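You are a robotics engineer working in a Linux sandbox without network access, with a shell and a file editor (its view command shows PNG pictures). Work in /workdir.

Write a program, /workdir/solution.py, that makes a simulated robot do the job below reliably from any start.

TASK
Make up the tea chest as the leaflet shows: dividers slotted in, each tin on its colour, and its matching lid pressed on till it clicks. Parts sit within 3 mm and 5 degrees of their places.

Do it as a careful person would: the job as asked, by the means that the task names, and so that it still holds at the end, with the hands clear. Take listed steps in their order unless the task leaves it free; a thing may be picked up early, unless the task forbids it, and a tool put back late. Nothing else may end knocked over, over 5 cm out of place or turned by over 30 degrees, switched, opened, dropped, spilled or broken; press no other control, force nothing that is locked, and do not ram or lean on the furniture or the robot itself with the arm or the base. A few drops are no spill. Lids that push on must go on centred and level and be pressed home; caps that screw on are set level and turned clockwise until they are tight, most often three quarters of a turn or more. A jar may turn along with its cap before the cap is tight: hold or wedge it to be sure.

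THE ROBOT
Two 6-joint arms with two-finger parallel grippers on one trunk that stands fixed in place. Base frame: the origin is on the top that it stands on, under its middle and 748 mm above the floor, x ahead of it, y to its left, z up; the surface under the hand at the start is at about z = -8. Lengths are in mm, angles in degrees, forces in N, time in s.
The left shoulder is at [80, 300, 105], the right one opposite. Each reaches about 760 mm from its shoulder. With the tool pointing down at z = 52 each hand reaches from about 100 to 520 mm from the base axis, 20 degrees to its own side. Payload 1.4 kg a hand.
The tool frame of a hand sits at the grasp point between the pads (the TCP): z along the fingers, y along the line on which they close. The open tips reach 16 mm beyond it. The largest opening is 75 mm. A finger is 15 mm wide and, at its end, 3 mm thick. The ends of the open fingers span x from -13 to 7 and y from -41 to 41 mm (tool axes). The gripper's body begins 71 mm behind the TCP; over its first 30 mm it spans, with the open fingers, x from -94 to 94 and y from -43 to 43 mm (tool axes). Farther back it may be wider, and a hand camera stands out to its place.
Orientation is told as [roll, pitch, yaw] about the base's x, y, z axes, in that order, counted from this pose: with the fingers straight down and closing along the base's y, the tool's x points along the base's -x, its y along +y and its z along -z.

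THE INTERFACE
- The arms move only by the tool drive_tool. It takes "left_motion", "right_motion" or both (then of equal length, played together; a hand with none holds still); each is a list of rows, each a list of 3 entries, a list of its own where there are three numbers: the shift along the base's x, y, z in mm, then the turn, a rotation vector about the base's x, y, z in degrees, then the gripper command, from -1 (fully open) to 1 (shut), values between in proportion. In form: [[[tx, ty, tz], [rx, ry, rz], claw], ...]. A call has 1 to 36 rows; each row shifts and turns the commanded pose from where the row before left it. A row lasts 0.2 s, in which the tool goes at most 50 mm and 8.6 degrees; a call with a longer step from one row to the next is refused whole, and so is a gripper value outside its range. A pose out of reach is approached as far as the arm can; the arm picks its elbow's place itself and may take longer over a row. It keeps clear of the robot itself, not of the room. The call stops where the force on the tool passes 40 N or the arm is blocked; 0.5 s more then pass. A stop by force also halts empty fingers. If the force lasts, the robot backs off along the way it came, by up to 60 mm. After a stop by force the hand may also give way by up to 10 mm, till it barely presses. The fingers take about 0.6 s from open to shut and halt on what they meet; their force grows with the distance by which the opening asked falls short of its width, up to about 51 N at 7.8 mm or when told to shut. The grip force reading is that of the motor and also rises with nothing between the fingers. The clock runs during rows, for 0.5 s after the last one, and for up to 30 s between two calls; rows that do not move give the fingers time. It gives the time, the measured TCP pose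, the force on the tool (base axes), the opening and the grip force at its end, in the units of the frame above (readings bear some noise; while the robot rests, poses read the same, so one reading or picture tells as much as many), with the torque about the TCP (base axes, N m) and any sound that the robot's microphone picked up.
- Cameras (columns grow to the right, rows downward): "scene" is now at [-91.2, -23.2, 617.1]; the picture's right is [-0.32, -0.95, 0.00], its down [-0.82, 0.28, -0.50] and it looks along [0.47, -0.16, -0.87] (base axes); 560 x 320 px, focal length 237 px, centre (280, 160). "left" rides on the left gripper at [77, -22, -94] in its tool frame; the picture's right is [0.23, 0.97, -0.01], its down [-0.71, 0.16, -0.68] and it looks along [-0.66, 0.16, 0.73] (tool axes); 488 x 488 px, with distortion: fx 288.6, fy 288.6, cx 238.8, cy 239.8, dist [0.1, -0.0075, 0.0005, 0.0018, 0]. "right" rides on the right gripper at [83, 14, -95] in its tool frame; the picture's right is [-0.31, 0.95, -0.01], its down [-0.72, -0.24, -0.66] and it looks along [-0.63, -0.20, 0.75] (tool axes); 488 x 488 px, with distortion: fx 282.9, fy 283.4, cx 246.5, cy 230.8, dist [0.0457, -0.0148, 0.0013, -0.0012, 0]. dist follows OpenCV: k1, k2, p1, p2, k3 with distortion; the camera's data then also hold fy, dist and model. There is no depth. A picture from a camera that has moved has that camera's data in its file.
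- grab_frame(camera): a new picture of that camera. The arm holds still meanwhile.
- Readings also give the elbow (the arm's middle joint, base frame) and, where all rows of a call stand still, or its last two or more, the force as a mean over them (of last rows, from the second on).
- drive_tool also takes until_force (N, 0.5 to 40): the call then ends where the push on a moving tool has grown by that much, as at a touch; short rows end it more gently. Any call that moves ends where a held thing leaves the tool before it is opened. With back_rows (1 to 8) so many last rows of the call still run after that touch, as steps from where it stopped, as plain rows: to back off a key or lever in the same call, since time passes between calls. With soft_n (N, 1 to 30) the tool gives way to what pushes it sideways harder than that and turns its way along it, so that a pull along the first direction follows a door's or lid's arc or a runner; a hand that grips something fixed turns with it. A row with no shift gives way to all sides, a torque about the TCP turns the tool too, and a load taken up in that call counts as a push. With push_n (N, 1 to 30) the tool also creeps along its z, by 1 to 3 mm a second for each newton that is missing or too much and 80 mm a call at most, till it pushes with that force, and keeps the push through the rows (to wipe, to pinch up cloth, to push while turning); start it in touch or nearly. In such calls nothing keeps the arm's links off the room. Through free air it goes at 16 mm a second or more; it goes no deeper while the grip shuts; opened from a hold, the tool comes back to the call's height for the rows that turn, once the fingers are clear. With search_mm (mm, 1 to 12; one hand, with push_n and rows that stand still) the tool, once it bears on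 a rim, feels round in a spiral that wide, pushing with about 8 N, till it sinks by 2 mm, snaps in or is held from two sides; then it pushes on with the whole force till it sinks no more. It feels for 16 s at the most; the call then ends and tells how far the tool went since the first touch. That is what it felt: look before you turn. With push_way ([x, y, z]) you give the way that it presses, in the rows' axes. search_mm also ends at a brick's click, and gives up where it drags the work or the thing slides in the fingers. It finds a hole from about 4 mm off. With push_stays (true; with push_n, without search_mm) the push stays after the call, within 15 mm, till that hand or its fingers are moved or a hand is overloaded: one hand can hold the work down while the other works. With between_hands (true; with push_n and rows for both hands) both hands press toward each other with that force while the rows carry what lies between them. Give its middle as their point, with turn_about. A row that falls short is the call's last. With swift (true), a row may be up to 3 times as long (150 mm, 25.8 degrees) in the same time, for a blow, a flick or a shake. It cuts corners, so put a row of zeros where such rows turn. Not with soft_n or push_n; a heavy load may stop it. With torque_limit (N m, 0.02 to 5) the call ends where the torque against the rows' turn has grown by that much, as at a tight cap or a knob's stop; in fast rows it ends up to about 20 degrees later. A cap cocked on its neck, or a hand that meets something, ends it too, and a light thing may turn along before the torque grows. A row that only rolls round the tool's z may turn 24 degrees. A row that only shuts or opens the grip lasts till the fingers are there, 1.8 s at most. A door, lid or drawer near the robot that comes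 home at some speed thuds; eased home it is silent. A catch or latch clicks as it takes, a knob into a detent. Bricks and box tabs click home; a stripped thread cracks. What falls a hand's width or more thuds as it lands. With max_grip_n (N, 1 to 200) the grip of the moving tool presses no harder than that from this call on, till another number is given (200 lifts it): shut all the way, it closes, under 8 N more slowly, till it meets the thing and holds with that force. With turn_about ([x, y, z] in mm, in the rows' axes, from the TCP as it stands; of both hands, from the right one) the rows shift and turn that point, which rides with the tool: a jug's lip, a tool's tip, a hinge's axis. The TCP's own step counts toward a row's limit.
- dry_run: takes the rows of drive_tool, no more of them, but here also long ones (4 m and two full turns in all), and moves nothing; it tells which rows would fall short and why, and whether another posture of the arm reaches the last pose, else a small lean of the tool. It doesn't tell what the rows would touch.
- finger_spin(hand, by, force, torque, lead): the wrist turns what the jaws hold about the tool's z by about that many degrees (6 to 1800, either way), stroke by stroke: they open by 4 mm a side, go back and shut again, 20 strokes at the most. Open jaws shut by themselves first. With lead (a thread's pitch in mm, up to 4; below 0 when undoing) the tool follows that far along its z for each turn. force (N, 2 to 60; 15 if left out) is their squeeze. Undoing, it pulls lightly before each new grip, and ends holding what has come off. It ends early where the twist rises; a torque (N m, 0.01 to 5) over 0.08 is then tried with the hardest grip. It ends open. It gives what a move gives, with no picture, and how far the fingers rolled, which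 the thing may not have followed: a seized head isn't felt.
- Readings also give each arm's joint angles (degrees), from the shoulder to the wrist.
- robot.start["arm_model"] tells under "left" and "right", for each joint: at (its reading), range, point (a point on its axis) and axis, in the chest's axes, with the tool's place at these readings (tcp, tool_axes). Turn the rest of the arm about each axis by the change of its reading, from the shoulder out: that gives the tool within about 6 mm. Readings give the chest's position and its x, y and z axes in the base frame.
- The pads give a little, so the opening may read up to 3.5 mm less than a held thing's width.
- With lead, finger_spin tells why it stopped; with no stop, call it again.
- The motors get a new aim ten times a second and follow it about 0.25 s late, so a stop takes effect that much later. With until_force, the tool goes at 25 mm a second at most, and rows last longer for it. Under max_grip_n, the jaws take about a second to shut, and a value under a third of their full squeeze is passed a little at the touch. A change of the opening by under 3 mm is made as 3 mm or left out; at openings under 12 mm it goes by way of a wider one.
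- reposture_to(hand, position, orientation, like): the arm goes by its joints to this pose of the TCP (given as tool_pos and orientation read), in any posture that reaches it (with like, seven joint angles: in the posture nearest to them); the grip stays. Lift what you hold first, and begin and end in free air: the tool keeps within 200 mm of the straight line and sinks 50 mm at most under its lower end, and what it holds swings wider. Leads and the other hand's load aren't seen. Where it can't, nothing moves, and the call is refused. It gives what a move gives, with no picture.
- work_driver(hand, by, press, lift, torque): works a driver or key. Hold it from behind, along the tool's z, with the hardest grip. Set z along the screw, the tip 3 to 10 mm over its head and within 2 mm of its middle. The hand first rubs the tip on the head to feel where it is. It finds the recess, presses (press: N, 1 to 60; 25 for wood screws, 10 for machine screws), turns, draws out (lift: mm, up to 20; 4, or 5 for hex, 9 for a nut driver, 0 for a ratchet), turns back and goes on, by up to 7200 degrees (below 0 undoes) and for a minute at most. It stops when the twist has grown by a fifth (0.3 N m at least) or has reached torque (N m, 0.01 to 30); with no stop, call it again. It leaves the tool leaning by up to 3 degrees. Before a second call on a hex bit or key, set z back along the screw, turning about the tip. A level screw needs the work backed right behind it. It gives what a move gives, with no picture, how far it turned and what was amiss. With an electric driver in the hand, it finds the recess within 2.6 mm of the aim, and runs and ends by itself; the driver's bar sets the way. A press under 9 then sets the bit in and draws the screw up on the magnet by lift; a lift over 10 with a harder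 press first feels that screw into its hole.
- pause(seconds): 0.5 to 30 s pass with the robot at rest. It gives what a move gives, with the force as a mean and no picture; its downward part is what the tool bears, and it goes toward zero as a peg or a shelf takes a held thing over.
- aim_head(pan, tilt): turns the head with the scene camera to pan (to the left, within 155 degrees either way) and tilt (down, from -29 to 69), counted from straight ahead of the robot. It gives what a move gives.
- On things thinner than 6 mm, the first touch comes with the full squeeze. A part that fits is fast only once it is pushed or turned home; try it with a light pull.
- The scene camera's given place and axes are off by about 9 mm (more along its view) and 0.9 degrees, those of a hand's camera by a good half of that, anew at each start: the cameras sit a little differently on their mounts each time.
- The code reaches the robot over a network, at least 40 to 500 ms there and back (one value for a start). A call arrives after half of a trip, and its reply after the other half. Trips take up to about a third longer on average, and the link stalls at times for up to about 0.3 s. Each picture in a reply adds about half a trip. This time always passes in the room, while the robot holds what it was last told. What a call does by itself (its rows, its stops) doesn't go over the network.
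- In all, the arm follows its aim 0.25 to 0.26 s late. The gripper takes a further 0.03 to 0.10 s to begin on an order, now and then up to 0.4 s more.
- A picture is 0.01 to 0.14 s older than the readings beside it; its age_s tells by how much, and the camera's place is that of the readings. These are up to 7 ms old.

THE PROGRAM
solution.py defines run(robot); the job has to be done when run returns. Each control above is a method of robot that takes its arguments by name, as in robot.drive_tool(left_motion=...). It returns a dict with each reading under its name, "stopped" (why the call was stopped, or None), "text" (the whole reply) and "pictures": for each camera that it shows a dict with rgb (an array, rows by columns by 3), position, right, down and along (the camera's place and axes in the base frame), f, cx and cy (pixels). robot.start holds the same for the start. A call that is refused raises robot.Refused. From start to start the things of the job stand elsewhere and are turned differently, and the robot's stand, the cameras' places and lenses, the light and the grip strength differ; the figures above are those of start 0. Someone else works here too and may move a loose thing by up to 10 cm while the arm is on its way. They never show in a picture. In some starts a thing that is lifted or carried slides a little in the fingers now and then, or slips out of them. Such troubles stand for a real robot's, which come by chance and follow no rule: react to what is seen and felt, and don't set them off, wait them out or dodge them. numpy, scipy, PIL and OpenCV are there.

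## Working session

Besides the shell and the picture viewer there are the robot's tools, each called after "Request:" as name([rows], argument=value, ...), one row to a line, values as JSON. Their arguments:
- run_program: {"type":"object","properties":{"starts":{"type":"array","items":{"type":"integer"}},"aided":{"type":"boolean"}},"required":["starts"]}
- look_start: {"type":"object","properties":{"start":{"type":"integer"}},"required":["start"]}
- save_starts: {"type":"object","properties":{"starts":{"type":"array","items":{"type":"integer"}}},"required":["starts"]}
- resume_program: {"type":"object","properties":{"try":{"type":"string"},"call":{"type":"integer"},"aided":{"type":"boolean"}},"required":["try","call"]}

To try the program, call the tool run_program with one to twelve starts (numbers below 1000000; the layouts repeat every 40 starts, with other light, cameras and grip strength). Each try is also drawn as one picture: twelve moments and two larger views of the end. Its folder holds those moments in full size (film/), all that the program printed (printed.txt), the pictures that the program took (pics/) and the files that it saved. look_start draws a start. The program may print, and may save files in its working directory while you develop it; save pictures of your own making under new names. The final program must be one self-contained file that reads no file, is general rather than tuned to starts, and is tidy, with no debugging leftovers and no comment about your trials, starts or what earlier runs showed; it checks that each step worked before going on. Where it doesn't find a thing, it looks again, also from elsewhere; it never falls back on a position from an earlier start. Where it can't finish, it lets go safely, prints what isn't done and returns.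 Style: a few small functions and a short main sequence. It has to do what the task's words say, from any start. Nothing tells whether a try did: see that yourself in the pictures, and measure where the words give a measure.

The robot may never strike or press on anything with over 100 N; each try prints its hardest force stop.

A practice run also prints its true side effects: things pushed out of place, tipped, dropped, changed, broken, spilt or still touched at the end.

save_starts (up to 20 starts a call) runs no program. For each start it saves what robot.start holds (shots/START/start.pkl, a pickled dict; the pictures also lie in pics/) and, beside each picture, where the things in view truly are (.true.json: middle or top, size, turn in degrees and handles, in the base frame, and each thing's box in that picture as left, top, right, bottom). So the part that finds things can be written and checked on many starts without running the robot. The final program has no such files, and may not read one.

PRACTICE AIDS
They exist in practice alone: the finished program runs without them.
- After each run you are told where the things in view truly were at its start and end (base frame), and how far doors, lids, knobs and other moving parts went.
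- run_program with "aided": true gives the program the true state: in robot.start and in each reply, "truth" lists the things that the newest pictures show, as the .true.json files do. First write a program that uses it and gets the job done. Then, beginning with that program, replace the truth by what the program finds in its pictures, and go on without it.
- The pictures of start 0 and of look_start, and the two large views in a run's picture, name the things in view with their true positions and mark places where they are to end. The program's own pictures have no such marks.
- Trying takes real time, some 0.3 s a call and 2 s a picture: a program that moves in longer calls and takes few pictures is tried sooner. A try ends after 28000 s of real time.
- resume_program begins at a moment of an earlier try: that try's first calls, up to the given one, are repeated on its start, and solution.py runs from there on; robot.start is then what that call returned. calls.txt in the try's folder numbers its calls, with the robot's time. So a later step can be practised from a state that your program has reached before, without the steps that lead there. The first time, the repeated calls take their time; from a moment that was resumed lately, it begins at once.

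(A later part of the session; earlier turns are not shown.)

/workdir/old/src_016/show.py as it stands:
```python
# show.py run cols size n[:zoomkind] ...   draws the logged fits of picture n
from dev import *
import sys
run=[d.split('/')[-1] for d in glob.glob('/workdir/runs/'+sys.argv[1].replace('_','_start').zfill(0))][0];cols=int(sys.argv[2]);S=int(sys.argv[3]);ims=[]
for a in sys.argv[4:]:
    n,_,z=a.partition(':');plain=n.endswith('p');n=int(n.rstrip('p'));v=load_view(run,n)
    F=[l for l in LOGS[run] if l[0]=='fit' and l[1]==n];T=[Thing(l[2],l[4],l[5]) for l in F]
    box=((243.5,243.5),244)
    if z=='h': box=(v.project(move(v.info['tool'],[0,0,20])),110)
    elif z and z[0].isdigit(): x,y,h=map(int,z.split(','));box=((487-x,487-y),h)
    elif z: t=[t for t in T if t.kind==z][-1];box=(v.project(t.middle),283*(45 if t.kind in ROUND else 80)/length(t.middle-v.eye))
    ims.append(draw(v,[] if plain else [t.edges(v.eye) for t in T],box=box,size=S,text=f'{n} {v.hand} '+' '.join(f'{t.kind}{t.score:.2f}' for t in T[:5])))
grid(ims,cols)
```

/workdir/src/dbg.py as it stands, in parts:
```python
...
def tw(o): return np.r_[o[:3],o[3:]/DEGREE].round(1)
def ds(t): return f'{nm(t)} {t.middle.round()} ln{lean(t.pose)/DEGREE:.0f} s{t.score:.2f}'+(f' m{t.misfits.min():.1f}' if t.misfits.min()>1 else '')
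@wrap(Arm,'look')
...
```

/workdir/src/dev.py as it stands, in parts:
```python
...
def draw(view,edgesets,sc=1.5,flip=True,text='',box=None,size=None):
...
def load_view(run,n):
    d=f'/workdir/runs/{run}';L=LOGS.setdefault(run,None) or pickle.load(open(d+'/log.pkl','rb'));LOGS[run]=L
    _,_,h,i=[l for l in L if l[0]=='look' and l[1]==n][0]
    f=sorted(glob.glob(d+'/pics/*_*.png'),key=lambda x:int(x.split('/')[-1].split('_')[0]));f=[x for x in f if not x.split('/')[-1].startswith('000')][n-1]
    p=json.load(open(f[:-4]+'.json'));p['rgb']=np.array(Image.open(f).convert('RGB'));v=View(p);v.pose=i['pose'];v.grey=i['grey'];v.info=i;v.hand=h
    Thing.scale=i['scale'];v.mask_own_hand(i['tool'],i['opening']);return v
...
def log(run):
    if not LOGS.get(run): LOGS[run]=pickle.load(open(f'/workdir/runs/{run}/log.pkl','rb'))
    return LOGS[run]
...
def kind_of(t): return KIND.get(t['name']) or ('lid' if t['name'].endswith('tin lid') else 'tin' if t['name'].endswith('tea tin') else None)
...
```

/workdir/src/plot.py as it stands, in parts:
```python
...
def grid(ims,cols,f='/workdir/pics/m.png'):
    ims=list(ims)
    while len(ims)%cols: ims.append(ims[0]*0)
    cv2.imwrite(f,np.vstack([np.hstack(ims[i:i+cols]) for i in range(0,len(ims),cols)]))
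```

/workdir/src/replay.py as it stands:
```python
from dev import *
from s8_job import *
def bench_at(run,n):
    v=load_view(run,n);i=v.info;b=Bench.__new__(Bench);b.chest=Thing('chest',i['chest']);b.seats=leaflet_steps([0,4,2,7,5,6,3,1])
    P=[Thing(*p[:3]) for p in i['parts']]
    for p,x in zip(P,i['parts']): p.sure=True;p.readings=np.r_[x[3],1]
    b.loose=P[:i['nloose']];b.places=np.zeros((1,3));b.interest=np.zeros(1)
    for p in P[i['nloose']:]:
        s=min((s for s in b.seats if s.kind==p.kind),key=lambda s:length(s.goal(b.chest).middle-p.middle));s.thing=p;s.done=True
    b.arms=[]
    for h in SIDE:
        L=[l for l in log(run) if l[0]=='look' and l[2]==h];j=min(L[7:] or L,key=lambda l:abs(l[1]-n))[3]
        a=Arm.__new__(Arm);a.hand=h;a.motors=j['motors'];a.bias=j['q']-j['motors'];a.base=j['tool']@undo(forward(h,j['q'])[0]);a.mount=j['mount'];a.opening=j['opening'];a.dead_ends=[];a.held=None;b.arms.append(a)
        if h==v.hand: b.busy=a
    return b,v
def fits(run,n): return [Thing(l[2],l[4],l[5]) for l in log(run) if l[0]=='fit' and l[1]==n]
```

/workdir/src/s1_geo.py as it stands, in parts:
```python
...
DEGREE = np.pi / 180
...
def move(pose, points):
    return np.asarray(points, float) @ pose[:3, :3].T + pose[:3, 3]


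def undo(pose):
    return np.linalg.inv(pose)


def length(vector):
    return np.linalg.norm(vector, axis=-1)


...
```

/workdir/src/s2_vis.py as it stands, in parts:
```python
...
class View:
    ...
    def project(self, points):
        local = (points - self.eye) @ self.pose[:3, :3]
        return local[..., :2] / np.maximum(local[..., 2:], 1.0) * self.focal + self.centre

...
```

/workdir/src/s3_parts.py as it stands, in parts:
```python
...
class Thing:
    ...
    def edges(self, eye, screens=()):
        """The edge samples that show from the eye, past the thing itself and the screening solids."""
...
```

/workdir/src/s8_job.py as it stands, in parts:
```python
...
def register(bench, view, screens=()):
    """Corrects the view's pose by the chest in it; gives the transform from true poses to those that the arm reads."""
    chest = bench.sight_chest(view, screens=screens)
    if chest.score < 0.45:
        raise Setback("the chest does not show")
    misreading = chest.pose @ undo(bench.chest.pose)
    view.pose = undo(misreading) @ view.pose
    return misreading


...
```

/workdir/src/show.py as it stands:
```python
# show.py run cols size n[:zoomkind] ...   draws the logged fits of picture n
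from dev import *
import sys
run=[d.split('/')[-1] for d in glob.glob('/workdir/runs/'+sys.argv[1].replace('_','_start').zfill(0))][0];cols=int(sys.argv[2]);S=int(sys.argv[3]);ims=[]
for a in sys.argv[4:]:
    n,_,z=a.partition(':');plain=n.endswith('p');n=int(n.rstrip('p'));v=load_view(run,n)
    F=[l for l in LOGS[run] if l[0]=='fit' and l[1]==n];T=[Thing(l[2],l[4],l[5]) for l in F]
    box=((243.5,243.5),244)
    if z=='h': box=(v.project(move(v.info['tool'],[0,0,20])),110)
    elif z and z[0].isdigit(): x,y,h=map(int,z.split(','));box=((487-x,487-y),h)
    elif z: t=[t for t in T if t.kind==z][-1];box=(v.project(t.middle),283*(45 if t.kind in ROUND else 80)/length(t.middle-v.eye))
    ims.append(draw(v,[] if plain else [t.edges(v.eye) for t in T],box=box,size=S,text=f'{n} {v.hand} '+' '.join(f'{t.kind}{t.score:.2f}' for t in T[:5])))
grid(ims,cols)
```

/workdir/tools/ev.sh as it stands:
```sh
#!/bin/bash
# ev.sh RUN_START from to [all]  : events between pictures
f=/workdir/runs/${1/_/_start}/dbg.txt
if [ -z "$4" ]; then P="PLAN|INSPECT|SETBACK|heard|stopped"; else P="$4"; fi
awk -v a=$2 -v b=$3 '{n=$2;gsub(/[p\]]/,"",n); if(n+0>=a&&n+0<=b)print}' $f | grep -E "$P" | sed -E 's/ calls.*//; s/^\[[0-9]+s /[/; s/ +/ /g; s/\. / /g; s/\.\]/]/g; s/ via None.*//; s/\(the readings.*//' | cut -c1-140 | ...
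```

View /workdir/pics/m.png

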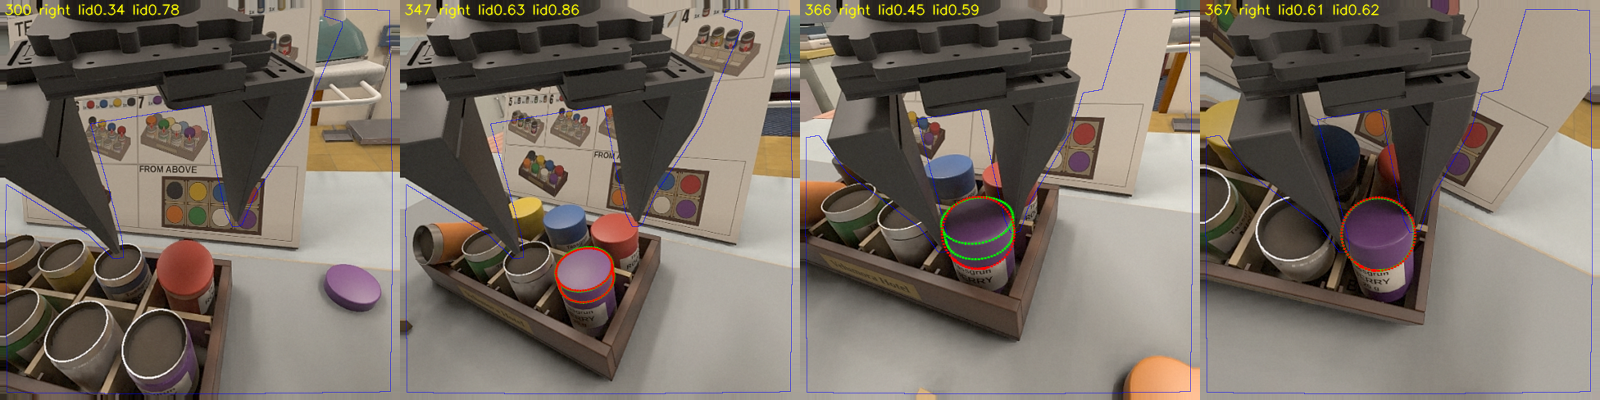

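```bash
cd /workdir/src; export OMP_NUM_THREADS=1; ../tools/ev.sh 017_9 45 53 . | grep -v -E "scan|set_jaws"; ../tools/ev.sh 017_3 68 69 . ; grep -h "INSPECT.*divider" ../runs/017*/dbg.txt | awk '{print $(NF-3)}' | tr '\n' ' '; python show.py 017_9 4 400 45 46 52 53
```

```text
[p45] fit short 0.87 [-0.2 0.2 0.6 0 -0.2 0.2]
[p45] settle 1 [-0.1 0.4 -1.7 0 0.5 0 ]
[p45] over [ 0.1 -0.4 39.2 -0 -0.5 -0 ]
[p45] sink 16.7 [-0.4 -0.1 -8.4 -0.7 1.1 0 ] open 4.0
[p45] over [-1.1 -0.8 30.3 -0.7 0.6 -0 ]
[p45] over [ 1.9 0.2 28.8 1.1 -1.9 -0.2]
[p45] press 2 [ 0.3 -0.3 1.4 -0 -0.2 -0 ] open 4.0 F [-2.2, -0.5, 4.3]
[p45] over [ 2.3 -0.1 30.3 1.1 -2.1 -0.3]
[p45] press 7 [0 0 0 0 0 0] open 4.0 F [-3.7, -1.4, 7.9]
[p45] over [ 2.3 -0.1 30.3 1.1 -2.1 -0.3]
[p45] press 15 [ 0.1 0.3 -0.8 -0.1 0.1 0 ] open 4.0 F [-1.8, -2.2, 14.5]
[p46] fit short 0.35 [ 0.4 -1.3 0 0 -0 -0 ]
[p46] fit short 0.76 [ 0.1 -0.4 14.9 -2 10.3 0.3]
[p46] INSPECT short divider [ 3.66 -0.59 14.55] ln10.5 s0.76 
[p46] PLAN short divider short [437 -73 51] ln11 s0.76 right tilt 22 x -23
[p47] fit short 0.84 [-0.1 -1.3 -0 -0.1 0.5 -0.2]
[p48] fit short 0.74 [ 1.2 0.4 0.8 0.3 0.3 -0 ]
[p48] fit short 0.76 [-4.5 -0.9 2.7 -0.6 3.5 -0.6]
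[p48] settle 1 [-0.1 0.3 1.1 0.1 -0.2 0.1]
[p48] settle 0 [ 0.1 0.1 -0.5 -0.1 0.1 0.1]
[p49] fit short 0.70 [-2.9 -1.3 1.9 0.1 2.3 0.4]
[p49] fit short 0.77 [-6.1 -1.7 5.9 -0.4 1.9 0.1]
[p50] fit short 0.66 [-0.6 -0 0.8 0 -0.1 -0.1]
[p50] fit short 0.68 [-1.4 0 2.4 -0 -0.9 -0.1]
[p50] settle 2 [-0.1 0.1 1.7 -0 -0.4 -0 ]
[p51] fit short 0.73 [-0.4 0 0.8 -0 -0.4 0 ]
[p51] fit short 0.74 [-1 0.1 2 -0.1 -1 0 ]
[p51] settle 1 [ 0.1 0.4 1 0.2 0.1 -0 ]
[p52] fit short 0.72 [-0.3 -0 0.6 -0.1 -0.3 -0 ]
[p52] fit short 0.74 [-0.8 0 1.6 -0.1 -0.8 0 ]
[p52] settle 4 [ 0.1 -0.3 0.3 0.2 0.5 -0 ]
[p52] over [-0.1 0.3 37.2 -0.2 -0.5 0 ]
[p52] sink 14.7 [-0.3 0.3 -6.5 -0.6 0.9 0 ] open 4.0
[p52] over [-0.9 0.3 30.2 -0.9 0.5 0.1]
[p52] over [ 6.8 2.7 20.7 1 -2.1 -0.1]
[p52] press 2 [ 0.8 -1.1 1.1 -0 -0.1 -0.2] open 4.0 F [-4.1, -3.4, 3.7]
[p52] over [ 7.7 1.5 21.9 1 -2.2 -0.3]
[p52] press 7 [ 0 0.1 -0.3 -0 0 0 ] open 4.0 F [-6.0, -4.1, 8.9]
[p52] over [ 7.7 1.6 21.6 1 -2.2 -0.3]
[p52] press 15 [-0.1 0.3 -0.2 -0 0.1 0 ] open 4.0 F [-4.3, -2.5, 15.8]
[p53] fit short 0.27 [-0.4 1.1 -0 -0 -0 0 ]
[p53] fit short 0.41 [-0 -0.2 -1.1 -2.5 -4.9 0.5]
[p53] INSPECT short divider [-1.53 1.07 -1.16] ln5.5 s0.41 
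[p53] PLAN short divider short [431 -72 35] ln6 s0.41 right tilt 12 x -23
[p68] fit short 0.89 [ 0.1 -0 -0.2 -0 -0.3 0 ]
[p68] settle 0 [ 0.1 0.4 0.2 0.2 0.3 -0.2]
[p68] over [-0.1 -0.4 36.1 -0.2 -0.3 0.2]
[p68] sink 14.8 [-0.4 0.3 -7.8 -0.6 0.9 0.1] open 3.9
[p68] over [-1.1 -0.5 28.8 -0.7 0.6 0.3]
[p68] over [ 1.8 1.4 11 1.3 -1 -0.1]
[p68] press 2 [-0 -0.3 0.6 0 -0 -0 ] open 3.9 F [-2.8, -3.2, 3.2]
[p68] over [ 1.8 1.1 11.6 1.3 -1.1 -0.1]
[p68] press 7 [ 0.6 -0.9 -1.8 -0.1 0.3 -0.1] open 3.7 F [-2.1, -1.1, 6.2]
[p68] over [ 2.2 0.2 9.8 1.3 -0.8 -0.2]
[p68] press 15 [ 0.3 -0.1 -0.9 0 0.1 -0 ] open 3.9 F [-3.6, -1.3, 14.6]
[p68] set_jaws 13.9 [0 0 0 0 0 0] open 13.9
[p68] set_jaws 75.0 [ 0.3 -0.5 -0.1 -0 0 -0.1] open 73.6
[p69] fit short 0.44 [-0 -0.8 0 0 -0 0 ]
[p69] fit short 0.68 [-0.2 -0.3 10.4 1.5 7 0.3]
[p69] INSPECT short divider [ 2.25 -0.45 10.29] ln7.1 s0.68 
[p69] PLAN short divider short [382 -78 49] ln7 s0.68 right tilt 12 x -22
[p69] set_jaws 75.0 [0 0 0 0 0 0] open 73.6
ln0.0 ln0.0 ln0.0 ln0.0 ln0.0 ln0.0 ln0.0 ln0.0 ln0.0 ln1.0 ln0.0 ln0.0 ln0.0 ln0.0 ln7.1 ln0.0 ln0.0 ln0.0 ln0.0 ln0.0 ln1.9 ln0.0 ln0.0 ln0.0 ln1.2 ln0.0 ln0.0 ln0.9 ln0.0 ln0.0 ln0.0 ln0.0 ln0.0 ln0.0 ln0.0 ln0.0 ln0.0 ln0.0 ln0.0 ln0.5 ln0.6 ln10.5 ln5.5 
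```

View /workdir/pics/m.png

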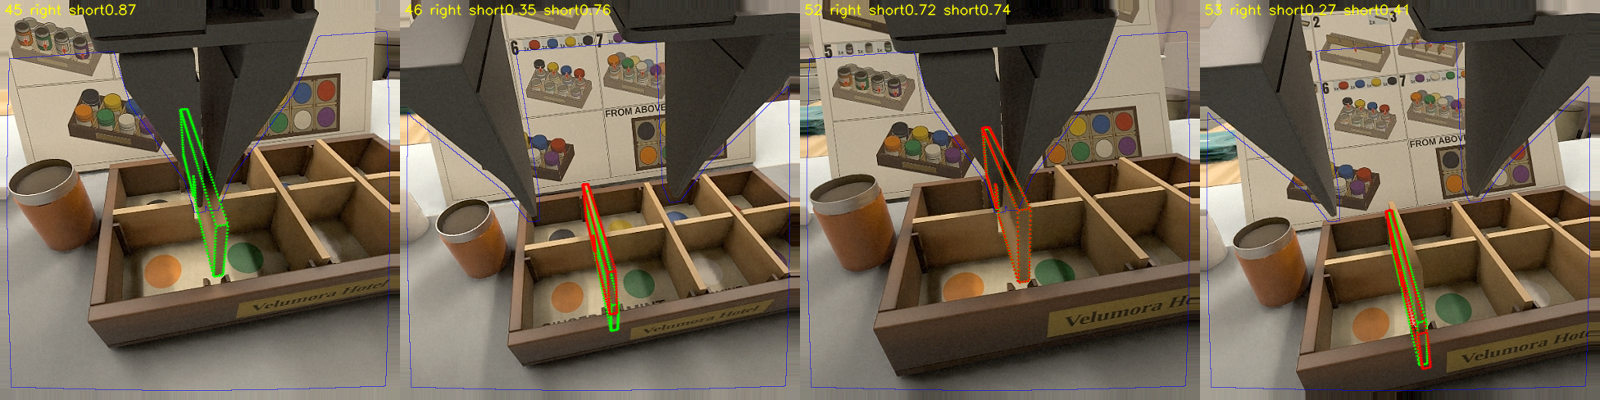

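```bash
cd /workdir/src; export OMP_NUM_THREADS=1; cat > sb.py <<'EOF'
# sb.py RUNGLOB "pattern" zoom max [skipclicked] : montage of the pictures at setbacks
from replay import *
import sys,re
ims=[];C=[]
for d in sorted(glob.glob(f'../runs/{sys.argv[1]}')):
    run=d.split('/')[-1];last='';plan='';seen=set()
    for l in open(d+'/dbg.txt'):
        if 'INSPECT' in l: last=l
        if 'PLAN' in l: plan=' '.join(l.split()[3:5])
        if 'chest does not show' in l and 'chest' not in sys.argv[2]: break
        if sys.argv[2] in l and not('clicked' in last and plan in last) and plan not in seen: seen.add(plan);C.append((run,int(re.search(r'p(\d+)\]',l)[1]),plan))
print(len(C))
for run,n,plan in C[:int(sys.argv[4])]:
    v=load_view(run,n);T=[t for t in fits(run,n) if t.kind!='chest'][:2]
    ims.append(draw(v,[t.edges(v.eye)[::2] for t in T],box=(v.project(T[0].middle),float(sys.argv[3])*283/length(T[0].middle-v.eye)),size=260,text=f'{run[9:]} {n} {plan}\n'+' '.join(f'{t.score:.2f}' for t in T)+f' o{v.info["opening"]}'))
grid(ims,6)
EOF
python sb.py '017*' "does not sit" 45 18; cp ../pics/m.png ../pics/m2.png;  python sb.py '017*' "from close by" 60 12
```

```text
10
15
```

View /workdir/pics/m2.png

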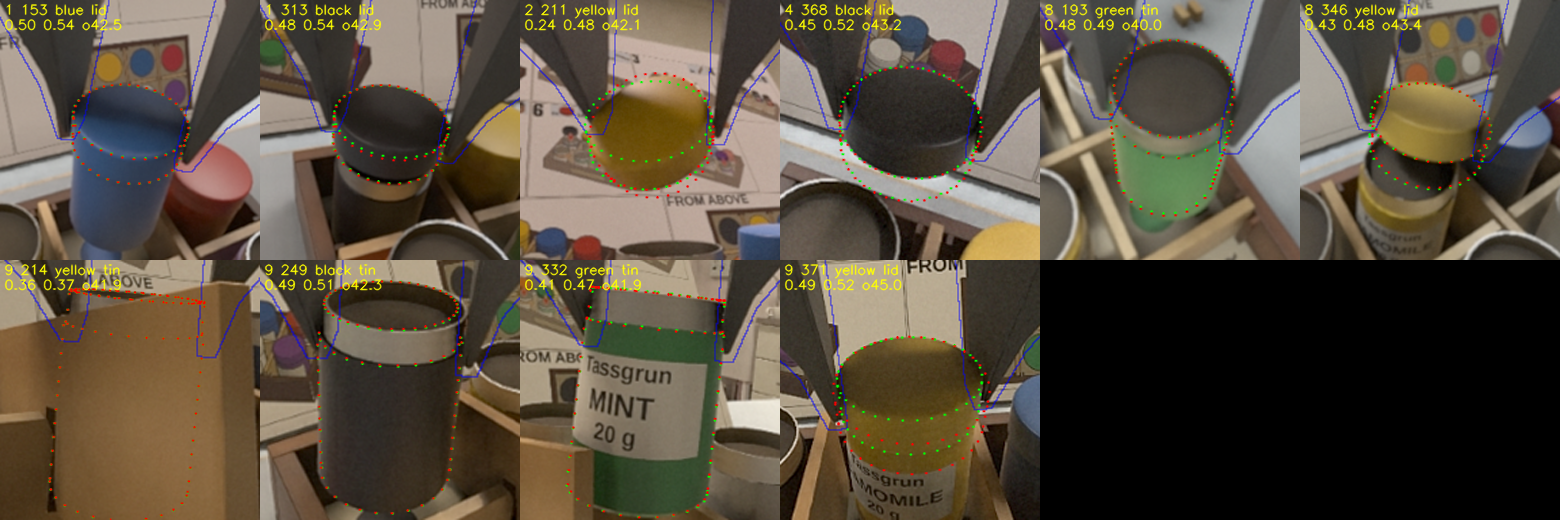

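View /workdir/pics/m.png

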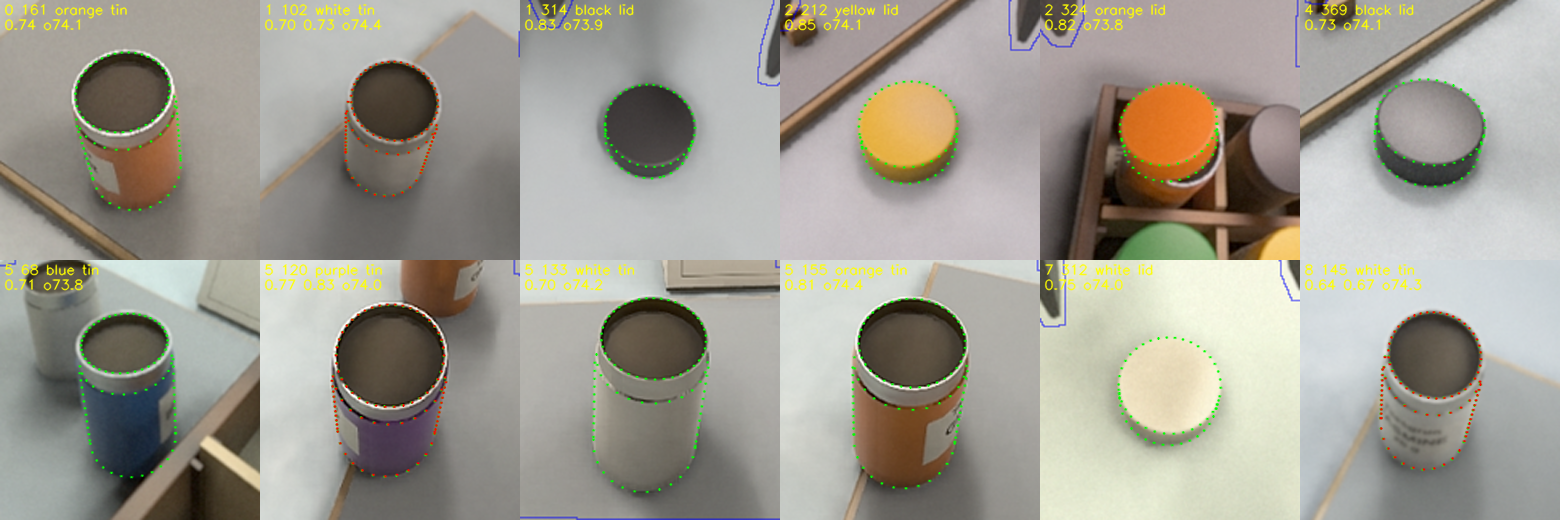

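```bash
cd /workdir/src; export OMP_NUM_THREADS=1; cat > t2.py <<'EOF'
from replay import *
S=[];A={'long':[],'short':[],'tin':[],'lid':[]}
for s in range(10):
    run=f'017_start{s}';L=log(run);TR={l[2]:l[1] for l in L if l[0]=='truth'};prev=None;contact=False;last=None
    for l in L:
        if l[0]=='send':
            d=np.ptp(l[3],axis=0)
            if d[1]>.3*DEGREE and np.delete(d,1).max()<1e-6 and len(l[3])>3:
                contact=True
                if l[5]<10: S.append(np.r_[(l[3][-1]-l[2])[1],(l[3][-2]-l[2])[1],(l[4]-l[2])[1]]/DEGREE)
            if last and l[5]>last+5: prev=None
        if l[0]=='look':
            n,i=l[1],l[3]
            if s==0 and n>340 or s==9 and n>400: break
            T=[t for t in TR.get(n,[]) if kind_of(t) and abs(move(undo(i['tool']),t['centre'])[1])<10 and length(move(undo(i['tool']),t['centre']))<50 and (i['opening']<8)==('div' in t['name'])]
            if i['opening']>47 or not T or 8<i['opening']<30: prev=None;continue
            t=T[0];p=move(undo(i['tool']),t['centre']);last=i['opening']
            if prev and prev[0]==t['name'] and (length(p-prev[1])>3.5 or (abs(t['tilt']-prev[2])>4 and t['tilt']>prev[2])): print(s,n,t['name'],(p-prev[1]).round(1),'tilt',prev[2],t['tilt'],'contact'*contact)
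            elif not prev and 4<t['tilt']<80: print(s,n,t['name'],'first tilt',t['tilt'],p.round())
            prev=(t['name'],p,t['tilt']);contact=False
S=np.array(S);print(len(S),'asked,full aim,moved\n',np.percentile(np.c_[S,S[:,0]-S[:,2],S[:,1]-S[:,2]],[0,10,25,50,75,100],axis=0))
EOF
python t2.py
```

```text
0 31 short divider [ 7.6 12.1 -0.6] tilt 0 1 
0 37 short divider [10.6 -7.7 -0.2] tilt 0 2 
0 43 short divider [10.6 -8.4 -0.5] tilt 0 1 
0 50 red tea tin [ 0.1 -4.2 -2.6] tilt 0 1 
0 85 blue tea tin [  0.1 -12.8  -1.3] tilt 1 1 
0 102 black tea tin [-2.8  3.2  3. ] tilt 1 2 
0 109 purple tea tin [ -0.2 -11.8   0.2] tilt 0 1 
0 119 purple tea tin [-1.5 -5.8  0.7] tilt 1 2 
0 145 white tea tin [-3.6 -0.  -1.5] tilt 1 2 
0 296 red tin lid [-2.8  9.  -0.1] tilt 1 2 
0 303 red tin lid first tilt 17 [  0. -10.   6.]
0 304 red tin lid [ 7.9 15.8  1.4] tilt 17 2 
0 311 blue tin lid [ 0.3 11.5 -3.7] tilt 1 0 
0 320 yellow tin lid [ 3.5  4.9 -0.6] tilt 1 0 
0 328 black tin lid [ 2.1  1.8 -5.6] tilt 1 1 
1 146 blue tin lid [ 0.6 -4.5  0.4] tilt 0 0 
1 292 yellow tin lid [-1.6 -0.3 -1.3] tilt 4 12 
1 332 purple tea tin [-2.5  0.4  1.4] tilt 1 15 
2 35 short divider [10.6 11.  -2.4] tilt 1 2 
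2 66 red tea tin [-3.  -5.2  3.2] tilt 0 2 
2 74 blue tea tin [-3.9 -6.1  1.8] tilt 0 1 
2 89 yellow tea tin [ -4.2 -12.7   1.5] tilt 1 1 
2 105 black tea tin [ -3.5 -11.1   0.7] tilt 0 1 
2 122 white tea tin [-5.7 -8.8  0.6] tilt 0 2 
2 138 green tea tin [ -5.7 -13.4   0. ] tilt 0 1 
2 146 orange tea tin [ -4.7 -11.4   0.8] tilt 1 1 
2 170 red tin lid [-1.   3.4  0.2] tilt 0 1 
2 176 blue tin lid [-2.5  5.9 -0.3] tilt 1 1 
2 189 yellow tin lid first tilt 19 [-8. -8. 12.]
2 190 yellow tin lid [18.2  1.4 -1.6] tilt 19 1 
2 196 yellow tin lid first tilt 24 [7. 8. 7.]
2 197 yellow tin lid [  2.5 -14.4   4.1] tilt 24 1 
2 204 yellow tin lid first tilt 9 [9. 8. 8.]
2 205 yellow tin lid [  0.9 -14.1   1.1] tilt 9 2 
2 211 yellow tin lid first tilt 59 [14. -6. -0.]
2 229 yellow tin lid first tilt 21 [-6. -9.  8.]
2 230 yellow tin lid [15.6  2.   1.3] tilt 21 1 
3 61 short divider [-4.5  2.1  1.1] tilt 0 3 
3 67 short divider [-5.5  2.7  1.4] tilt 0 2 
3 72 short divider first tilt 13 [-23.  -1.  22.]
3 81 short divider [-6.1  1.5  0.8] tilt 0 2 
3 90 red tea tin [-4.   0.6 -0.1] tilt 0 2 
3 235 green tea tin [0.2 3.7 0.6] tilt 0 2 
3 269 orange tea tin [-0.5  4.1 -0.8] tilt 0 2 
3 277 red tin lid [-4.7 -2.2  0.3] tilt 0 0 
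3 289 blue tin lid [ 1.1 -3.4 -1.2] tilt 0 2 
3 296 yellow tin lid [ 1.7 -4.3 -0.6] tilt 1 1 
3 305 black tin lid [-0.4 -7.5 -1.5] tilt 0 1 
3 334 green tin lid [ 8.  -0.2  2.8] tilt 1 1 
3 347 orange tin lid [ 0.1 -6.3 -2.2] tilt 0 0 
4 37 short divider [-0.9 -7.2  0.9] tilt 0 3 
4 44 short divider [-0.7 -6.8  0.9] tilt 1 3 
4 54 short divider [ 0.8 -6.5  1.3] tilt 1 1 
4 67 red tea tin [-0.4  6.2 -1.5] tilt 90 2 
4 75 blue tea tin [-0.4  3.5  1.7] tilt 0 1 
4 93 yellow tea tin [-1.6  3.6  1.5] tilt 1 1 
4 100 black tea tin [-2.8  4.6  1. ] tilt 0 2 
4 107 purple tea tin [-1.3  5.5  0.1] tilt 0 1 
4 134 white tea tin [-2.   5.1 -0.5] tilt 0 1 
4 160 green tea tin [-2.3  7.2 -1.3] tilt 0 1 
4 168 orange tea tin [-1.3  4.5  1.2] tilt 0 2 
4 199 blue tin lid [-0.2 -5.7 -0.3] tilt 1 1 
4 349 yellow tin lid [-1.  -4.  -0.8] tilt 1 1 
4 355 yellow tin lid first tilt 11 [-3.  4. 16.]
4 356 yellow tin lid [-1.4 -5.9 -0.9] tilt 11 1 
4 365 black tin lid [-0.3 -5.8  0.8] tilt 0 2 
4 368 black tin lid [4.9 1.6 1.1] tilt 2 6 
4 373 black tin lid [ 0.5 -6.6 -0.1] tilt 0 1 
4 494 orange tin lid [ 0.6 -7.3 -0.5] tilt 0 1 
5 29 short divider first tilt 8 [35.  4. 14.]
5 30 short divider [ 5.6 -3.6  0.3] tilt 8 1 
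5 42 short divider [ 1.6 -4.   0.5] tilt 0 3 
5 53 short divider [ 3.5 -5.2 -0.2] tilt 1 2 
5 72 blue tea tin [-5.  -1.3 -1.6] tilt 1 1 
5 137 white tea tin [-2.3 -2.   2.1] tilt 1 3 
5 160 orange tea tin [-3.2 -4.4  0.7] tilt 0 2 
5 254 white tin lid first tilt 17 [ 2. -1. 13.]
5 279 orange tin lid first tilt 19 [ 0. -6. 11.]
5 280 orange tin lid [6.1 2.5 0.3] tilt 19 0 
6 53 short divider [-6.1  8.4  2.2] tilt 0 3 
6 61 short divider [-7.1 -7.1  1.8] tilt 0 2 
6 67 short divider [-7.7 -6.2  2.2] tilt 1 1 
6 73 red tea tin [0.8 8.1 1. ] tilt 0 2 
6 99 yellow tea tin [ 2.   3.6 -0.4] tilt 0 2 
6 268 white tea tin [ 1.2  6.6 -1.1] tilt 0 1 
6 285 green tea tin [ 1.3  7.9 -1.8] tilt 0 2 
6 295 orange tea tin [ 1.4 -7.2 -1.1] tilt 1 1 
6 311 blue tin lid [ 2.  -3.8 -0.3] tilt 1 1 
6 387 yellow tin lid [ 3.1 -5.  -0.5] tilt 0 1 
6 398 white tin lid [ 2.  -5.5 -0.7] tilt 1 1 
6 413 orange tin lid [ 3.1 -6.4 -2. ] tilt 0 0 
7 47 long divider [-8.2  5.2  0.5] tilt 0 1 
7 55 short divider [ 0.6 -6.7  0.4] tilt 0 2 
7 62 short divider [-4.5 -1.8  2.1] tilt 0 3 
7 68 short divider [-5.  -1.5  1. ] tilt 0 1 
7 75 red tea tin [-3.9  3.7 -0.2] tilt 0 1 
7 90 blue tea tin [-4.7  3.6  0.4] tilt 1 1 
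7 99 yellow tea tin [-4.4  4.4  0.3] tilt 2 2 
7 132 purple tea tin [-5.4  5.9 -0.7] tilt 0 1 
7 148 white tea tin [-4.8  4.6 -0.8] tilt 0 2 
7 157 orange tea tin [ 2.6  1.3 -2.2] tilt 0 1 
7 258 blue tin lid [ 0.8 -3.4  0.3] tilt 0 0 
7 286 black tin lid [ 1.6 -4.4  0.3] tilt 0 0 
7 319 white tin lid [-0.4 -3.3 -1.1] tilt 0 0 
7 327 orange tin lid [-0.2 -4.7 -3.1] tilt 0 1 
7 333 orange tin lid first tilt 19 [-5.  1. 12.]
7 334 orange tin lid [ 1.9 -6.   0.2] tilt 19 1 
8 75 red tea tin [1.9 6.3 0.1] tilt 0 1 
8 100 blue tea tin [ 0.  12.6  0.1] tilt 0 2 
8 108 yellow tea tin [ 0.9 10.2 -3. ] tilt 0 1 
8 133 black tea tin [0.9 4.8 0.4] tilt 1 2 
8 140 purple tea tin [-1.5 17.   0.6] tilt 0 2 
8 150 white tea tin [ 0.9 10.9 -1.9] tilt 0 2 
8 191 green tea tin first tilt 18 [-9.  0. 36.]
8 192 green tea tin [14.5  7.3 -3.3] tilt 18 4 
8 198 green tea tin [-1.1 12.7 -1.5] tilt 0 2 
8 206 orange tea tin [ 1.5  6.1 -0.7] tilt 0 1 
8 220 red tin lid first tilt 20 [ 8. -6. 16.]
8 221 red tin lid [-16.1   0.2   1.2] tilt 20 1 
8 226 red tin lid first tilt 23 [ 8. -4. 17.]
8 227 red tin lid [-16.7  -1.5   0.3] tilt 23 1 
8 233 red tin lid first tilt 22 [-4.  6. 19.]
8 234 red tin lid [ -4.8 -12.4  -2.3] tilt 22 1 
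8 239 red tin lid first tilt 21 [ 9. -5. 17.]
8 240 red tin lid [-16.4  -0.3   0.2] tilt 21 1 
8 245 red tin lid first tilt 23 [-5.  7. 19.]
8 246 red tin lid [ -3.3 -12.7  -2. ] tilt 23 0 
8 252 red tin lid first tilt 19 [ 8. -7. 17.]
8 253 red tin lid [-16.2   1.4   0.8] tilt 19 1 
8 258 red tin lid first tilt 22 [ 8. -5. 17.]
8 259 red tin lid [-17.2  -0.2   0.5] tilt 22 1 
8 265 red tin lid first tilt 24 [-2. -7. 18.]
8 266 red tin lid [-4.1  0.4 -2. ] tilt 24 2 
8 271 red tin lid first tilt 22 [-5.  8. 18.]
8 272 red tin lid [ -4.6 -13.9  -1.6] tilt 22 1 
8 277 red tin lid first tilt 21 [ 8. -6. 17.]
8 278 red tin lid [-16.4   0.5   1. ] tilt 21 1 
8 284 red tin lid first tilt 20 [ 9. -5. 16.]
8 285 red tin lid [-16.7   0.1   1.1] tilt 20 2 
8 304 blue tin lid [ 2.1 -4.5 -0.1] tilt 0 1 
8 311 blue tin lid first tilt 21 [ 4.  8. 18.]
8 312 blue tin lid [-12.   -1.8   0.8] tilt 21 2 
8 319 blue tin lid first tilt 18 [-1. -7. 20.]
8 320 blue tin lid [-4.3  0.  -0.7] tilt 18 1 
8 327 blue tin lid first tilt 18 [ 1.  9. 18.]
8 328 blue tin lid [-7.  -2.7  0.7] tilt 18 2 
8 340 yellow tin lid [ 3.2 -6.4 -2.1] tilt 1 0 
8 345 yellow tin lid first tilt 22 [-3.  8. 20.]
8 346 yellow tin lid [-7.5 -0.7 -0.8] tilt 22 12 
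8 351 yellow tin lid [-1.9 12.2 -1.7] tilt 0 1 
8 368 black tin lid [ 3.9 -8.  -2.1] tilt 0 0 
9 26 long divider [-2.5  3.5  1.2] tilt 1 1 
9 44 short divider [-3.1  2.1  0.5] tilt 0 1 
9 49 short divider first tilt 14 [-14.  -0.  24.]
9 352 blue tin lid [-1.3 -2.9 -3.4] tilt 0 2 
76 asked,full aim,moved
 [[ 0.99  2.3   0.06 -0.59  0.99]
 [ 1.37  2.71  0.62 -0.03  1.34]
 [ 1.58  3.    1.01  0.2   1.56]
 [ 1.77  3.19  1.2   0.53  1.86]
 [ 1.96  3.4   1.55  0.75  2.3 ]
 [ 2.52  3.95  2.67  1.49  3.21]]
```

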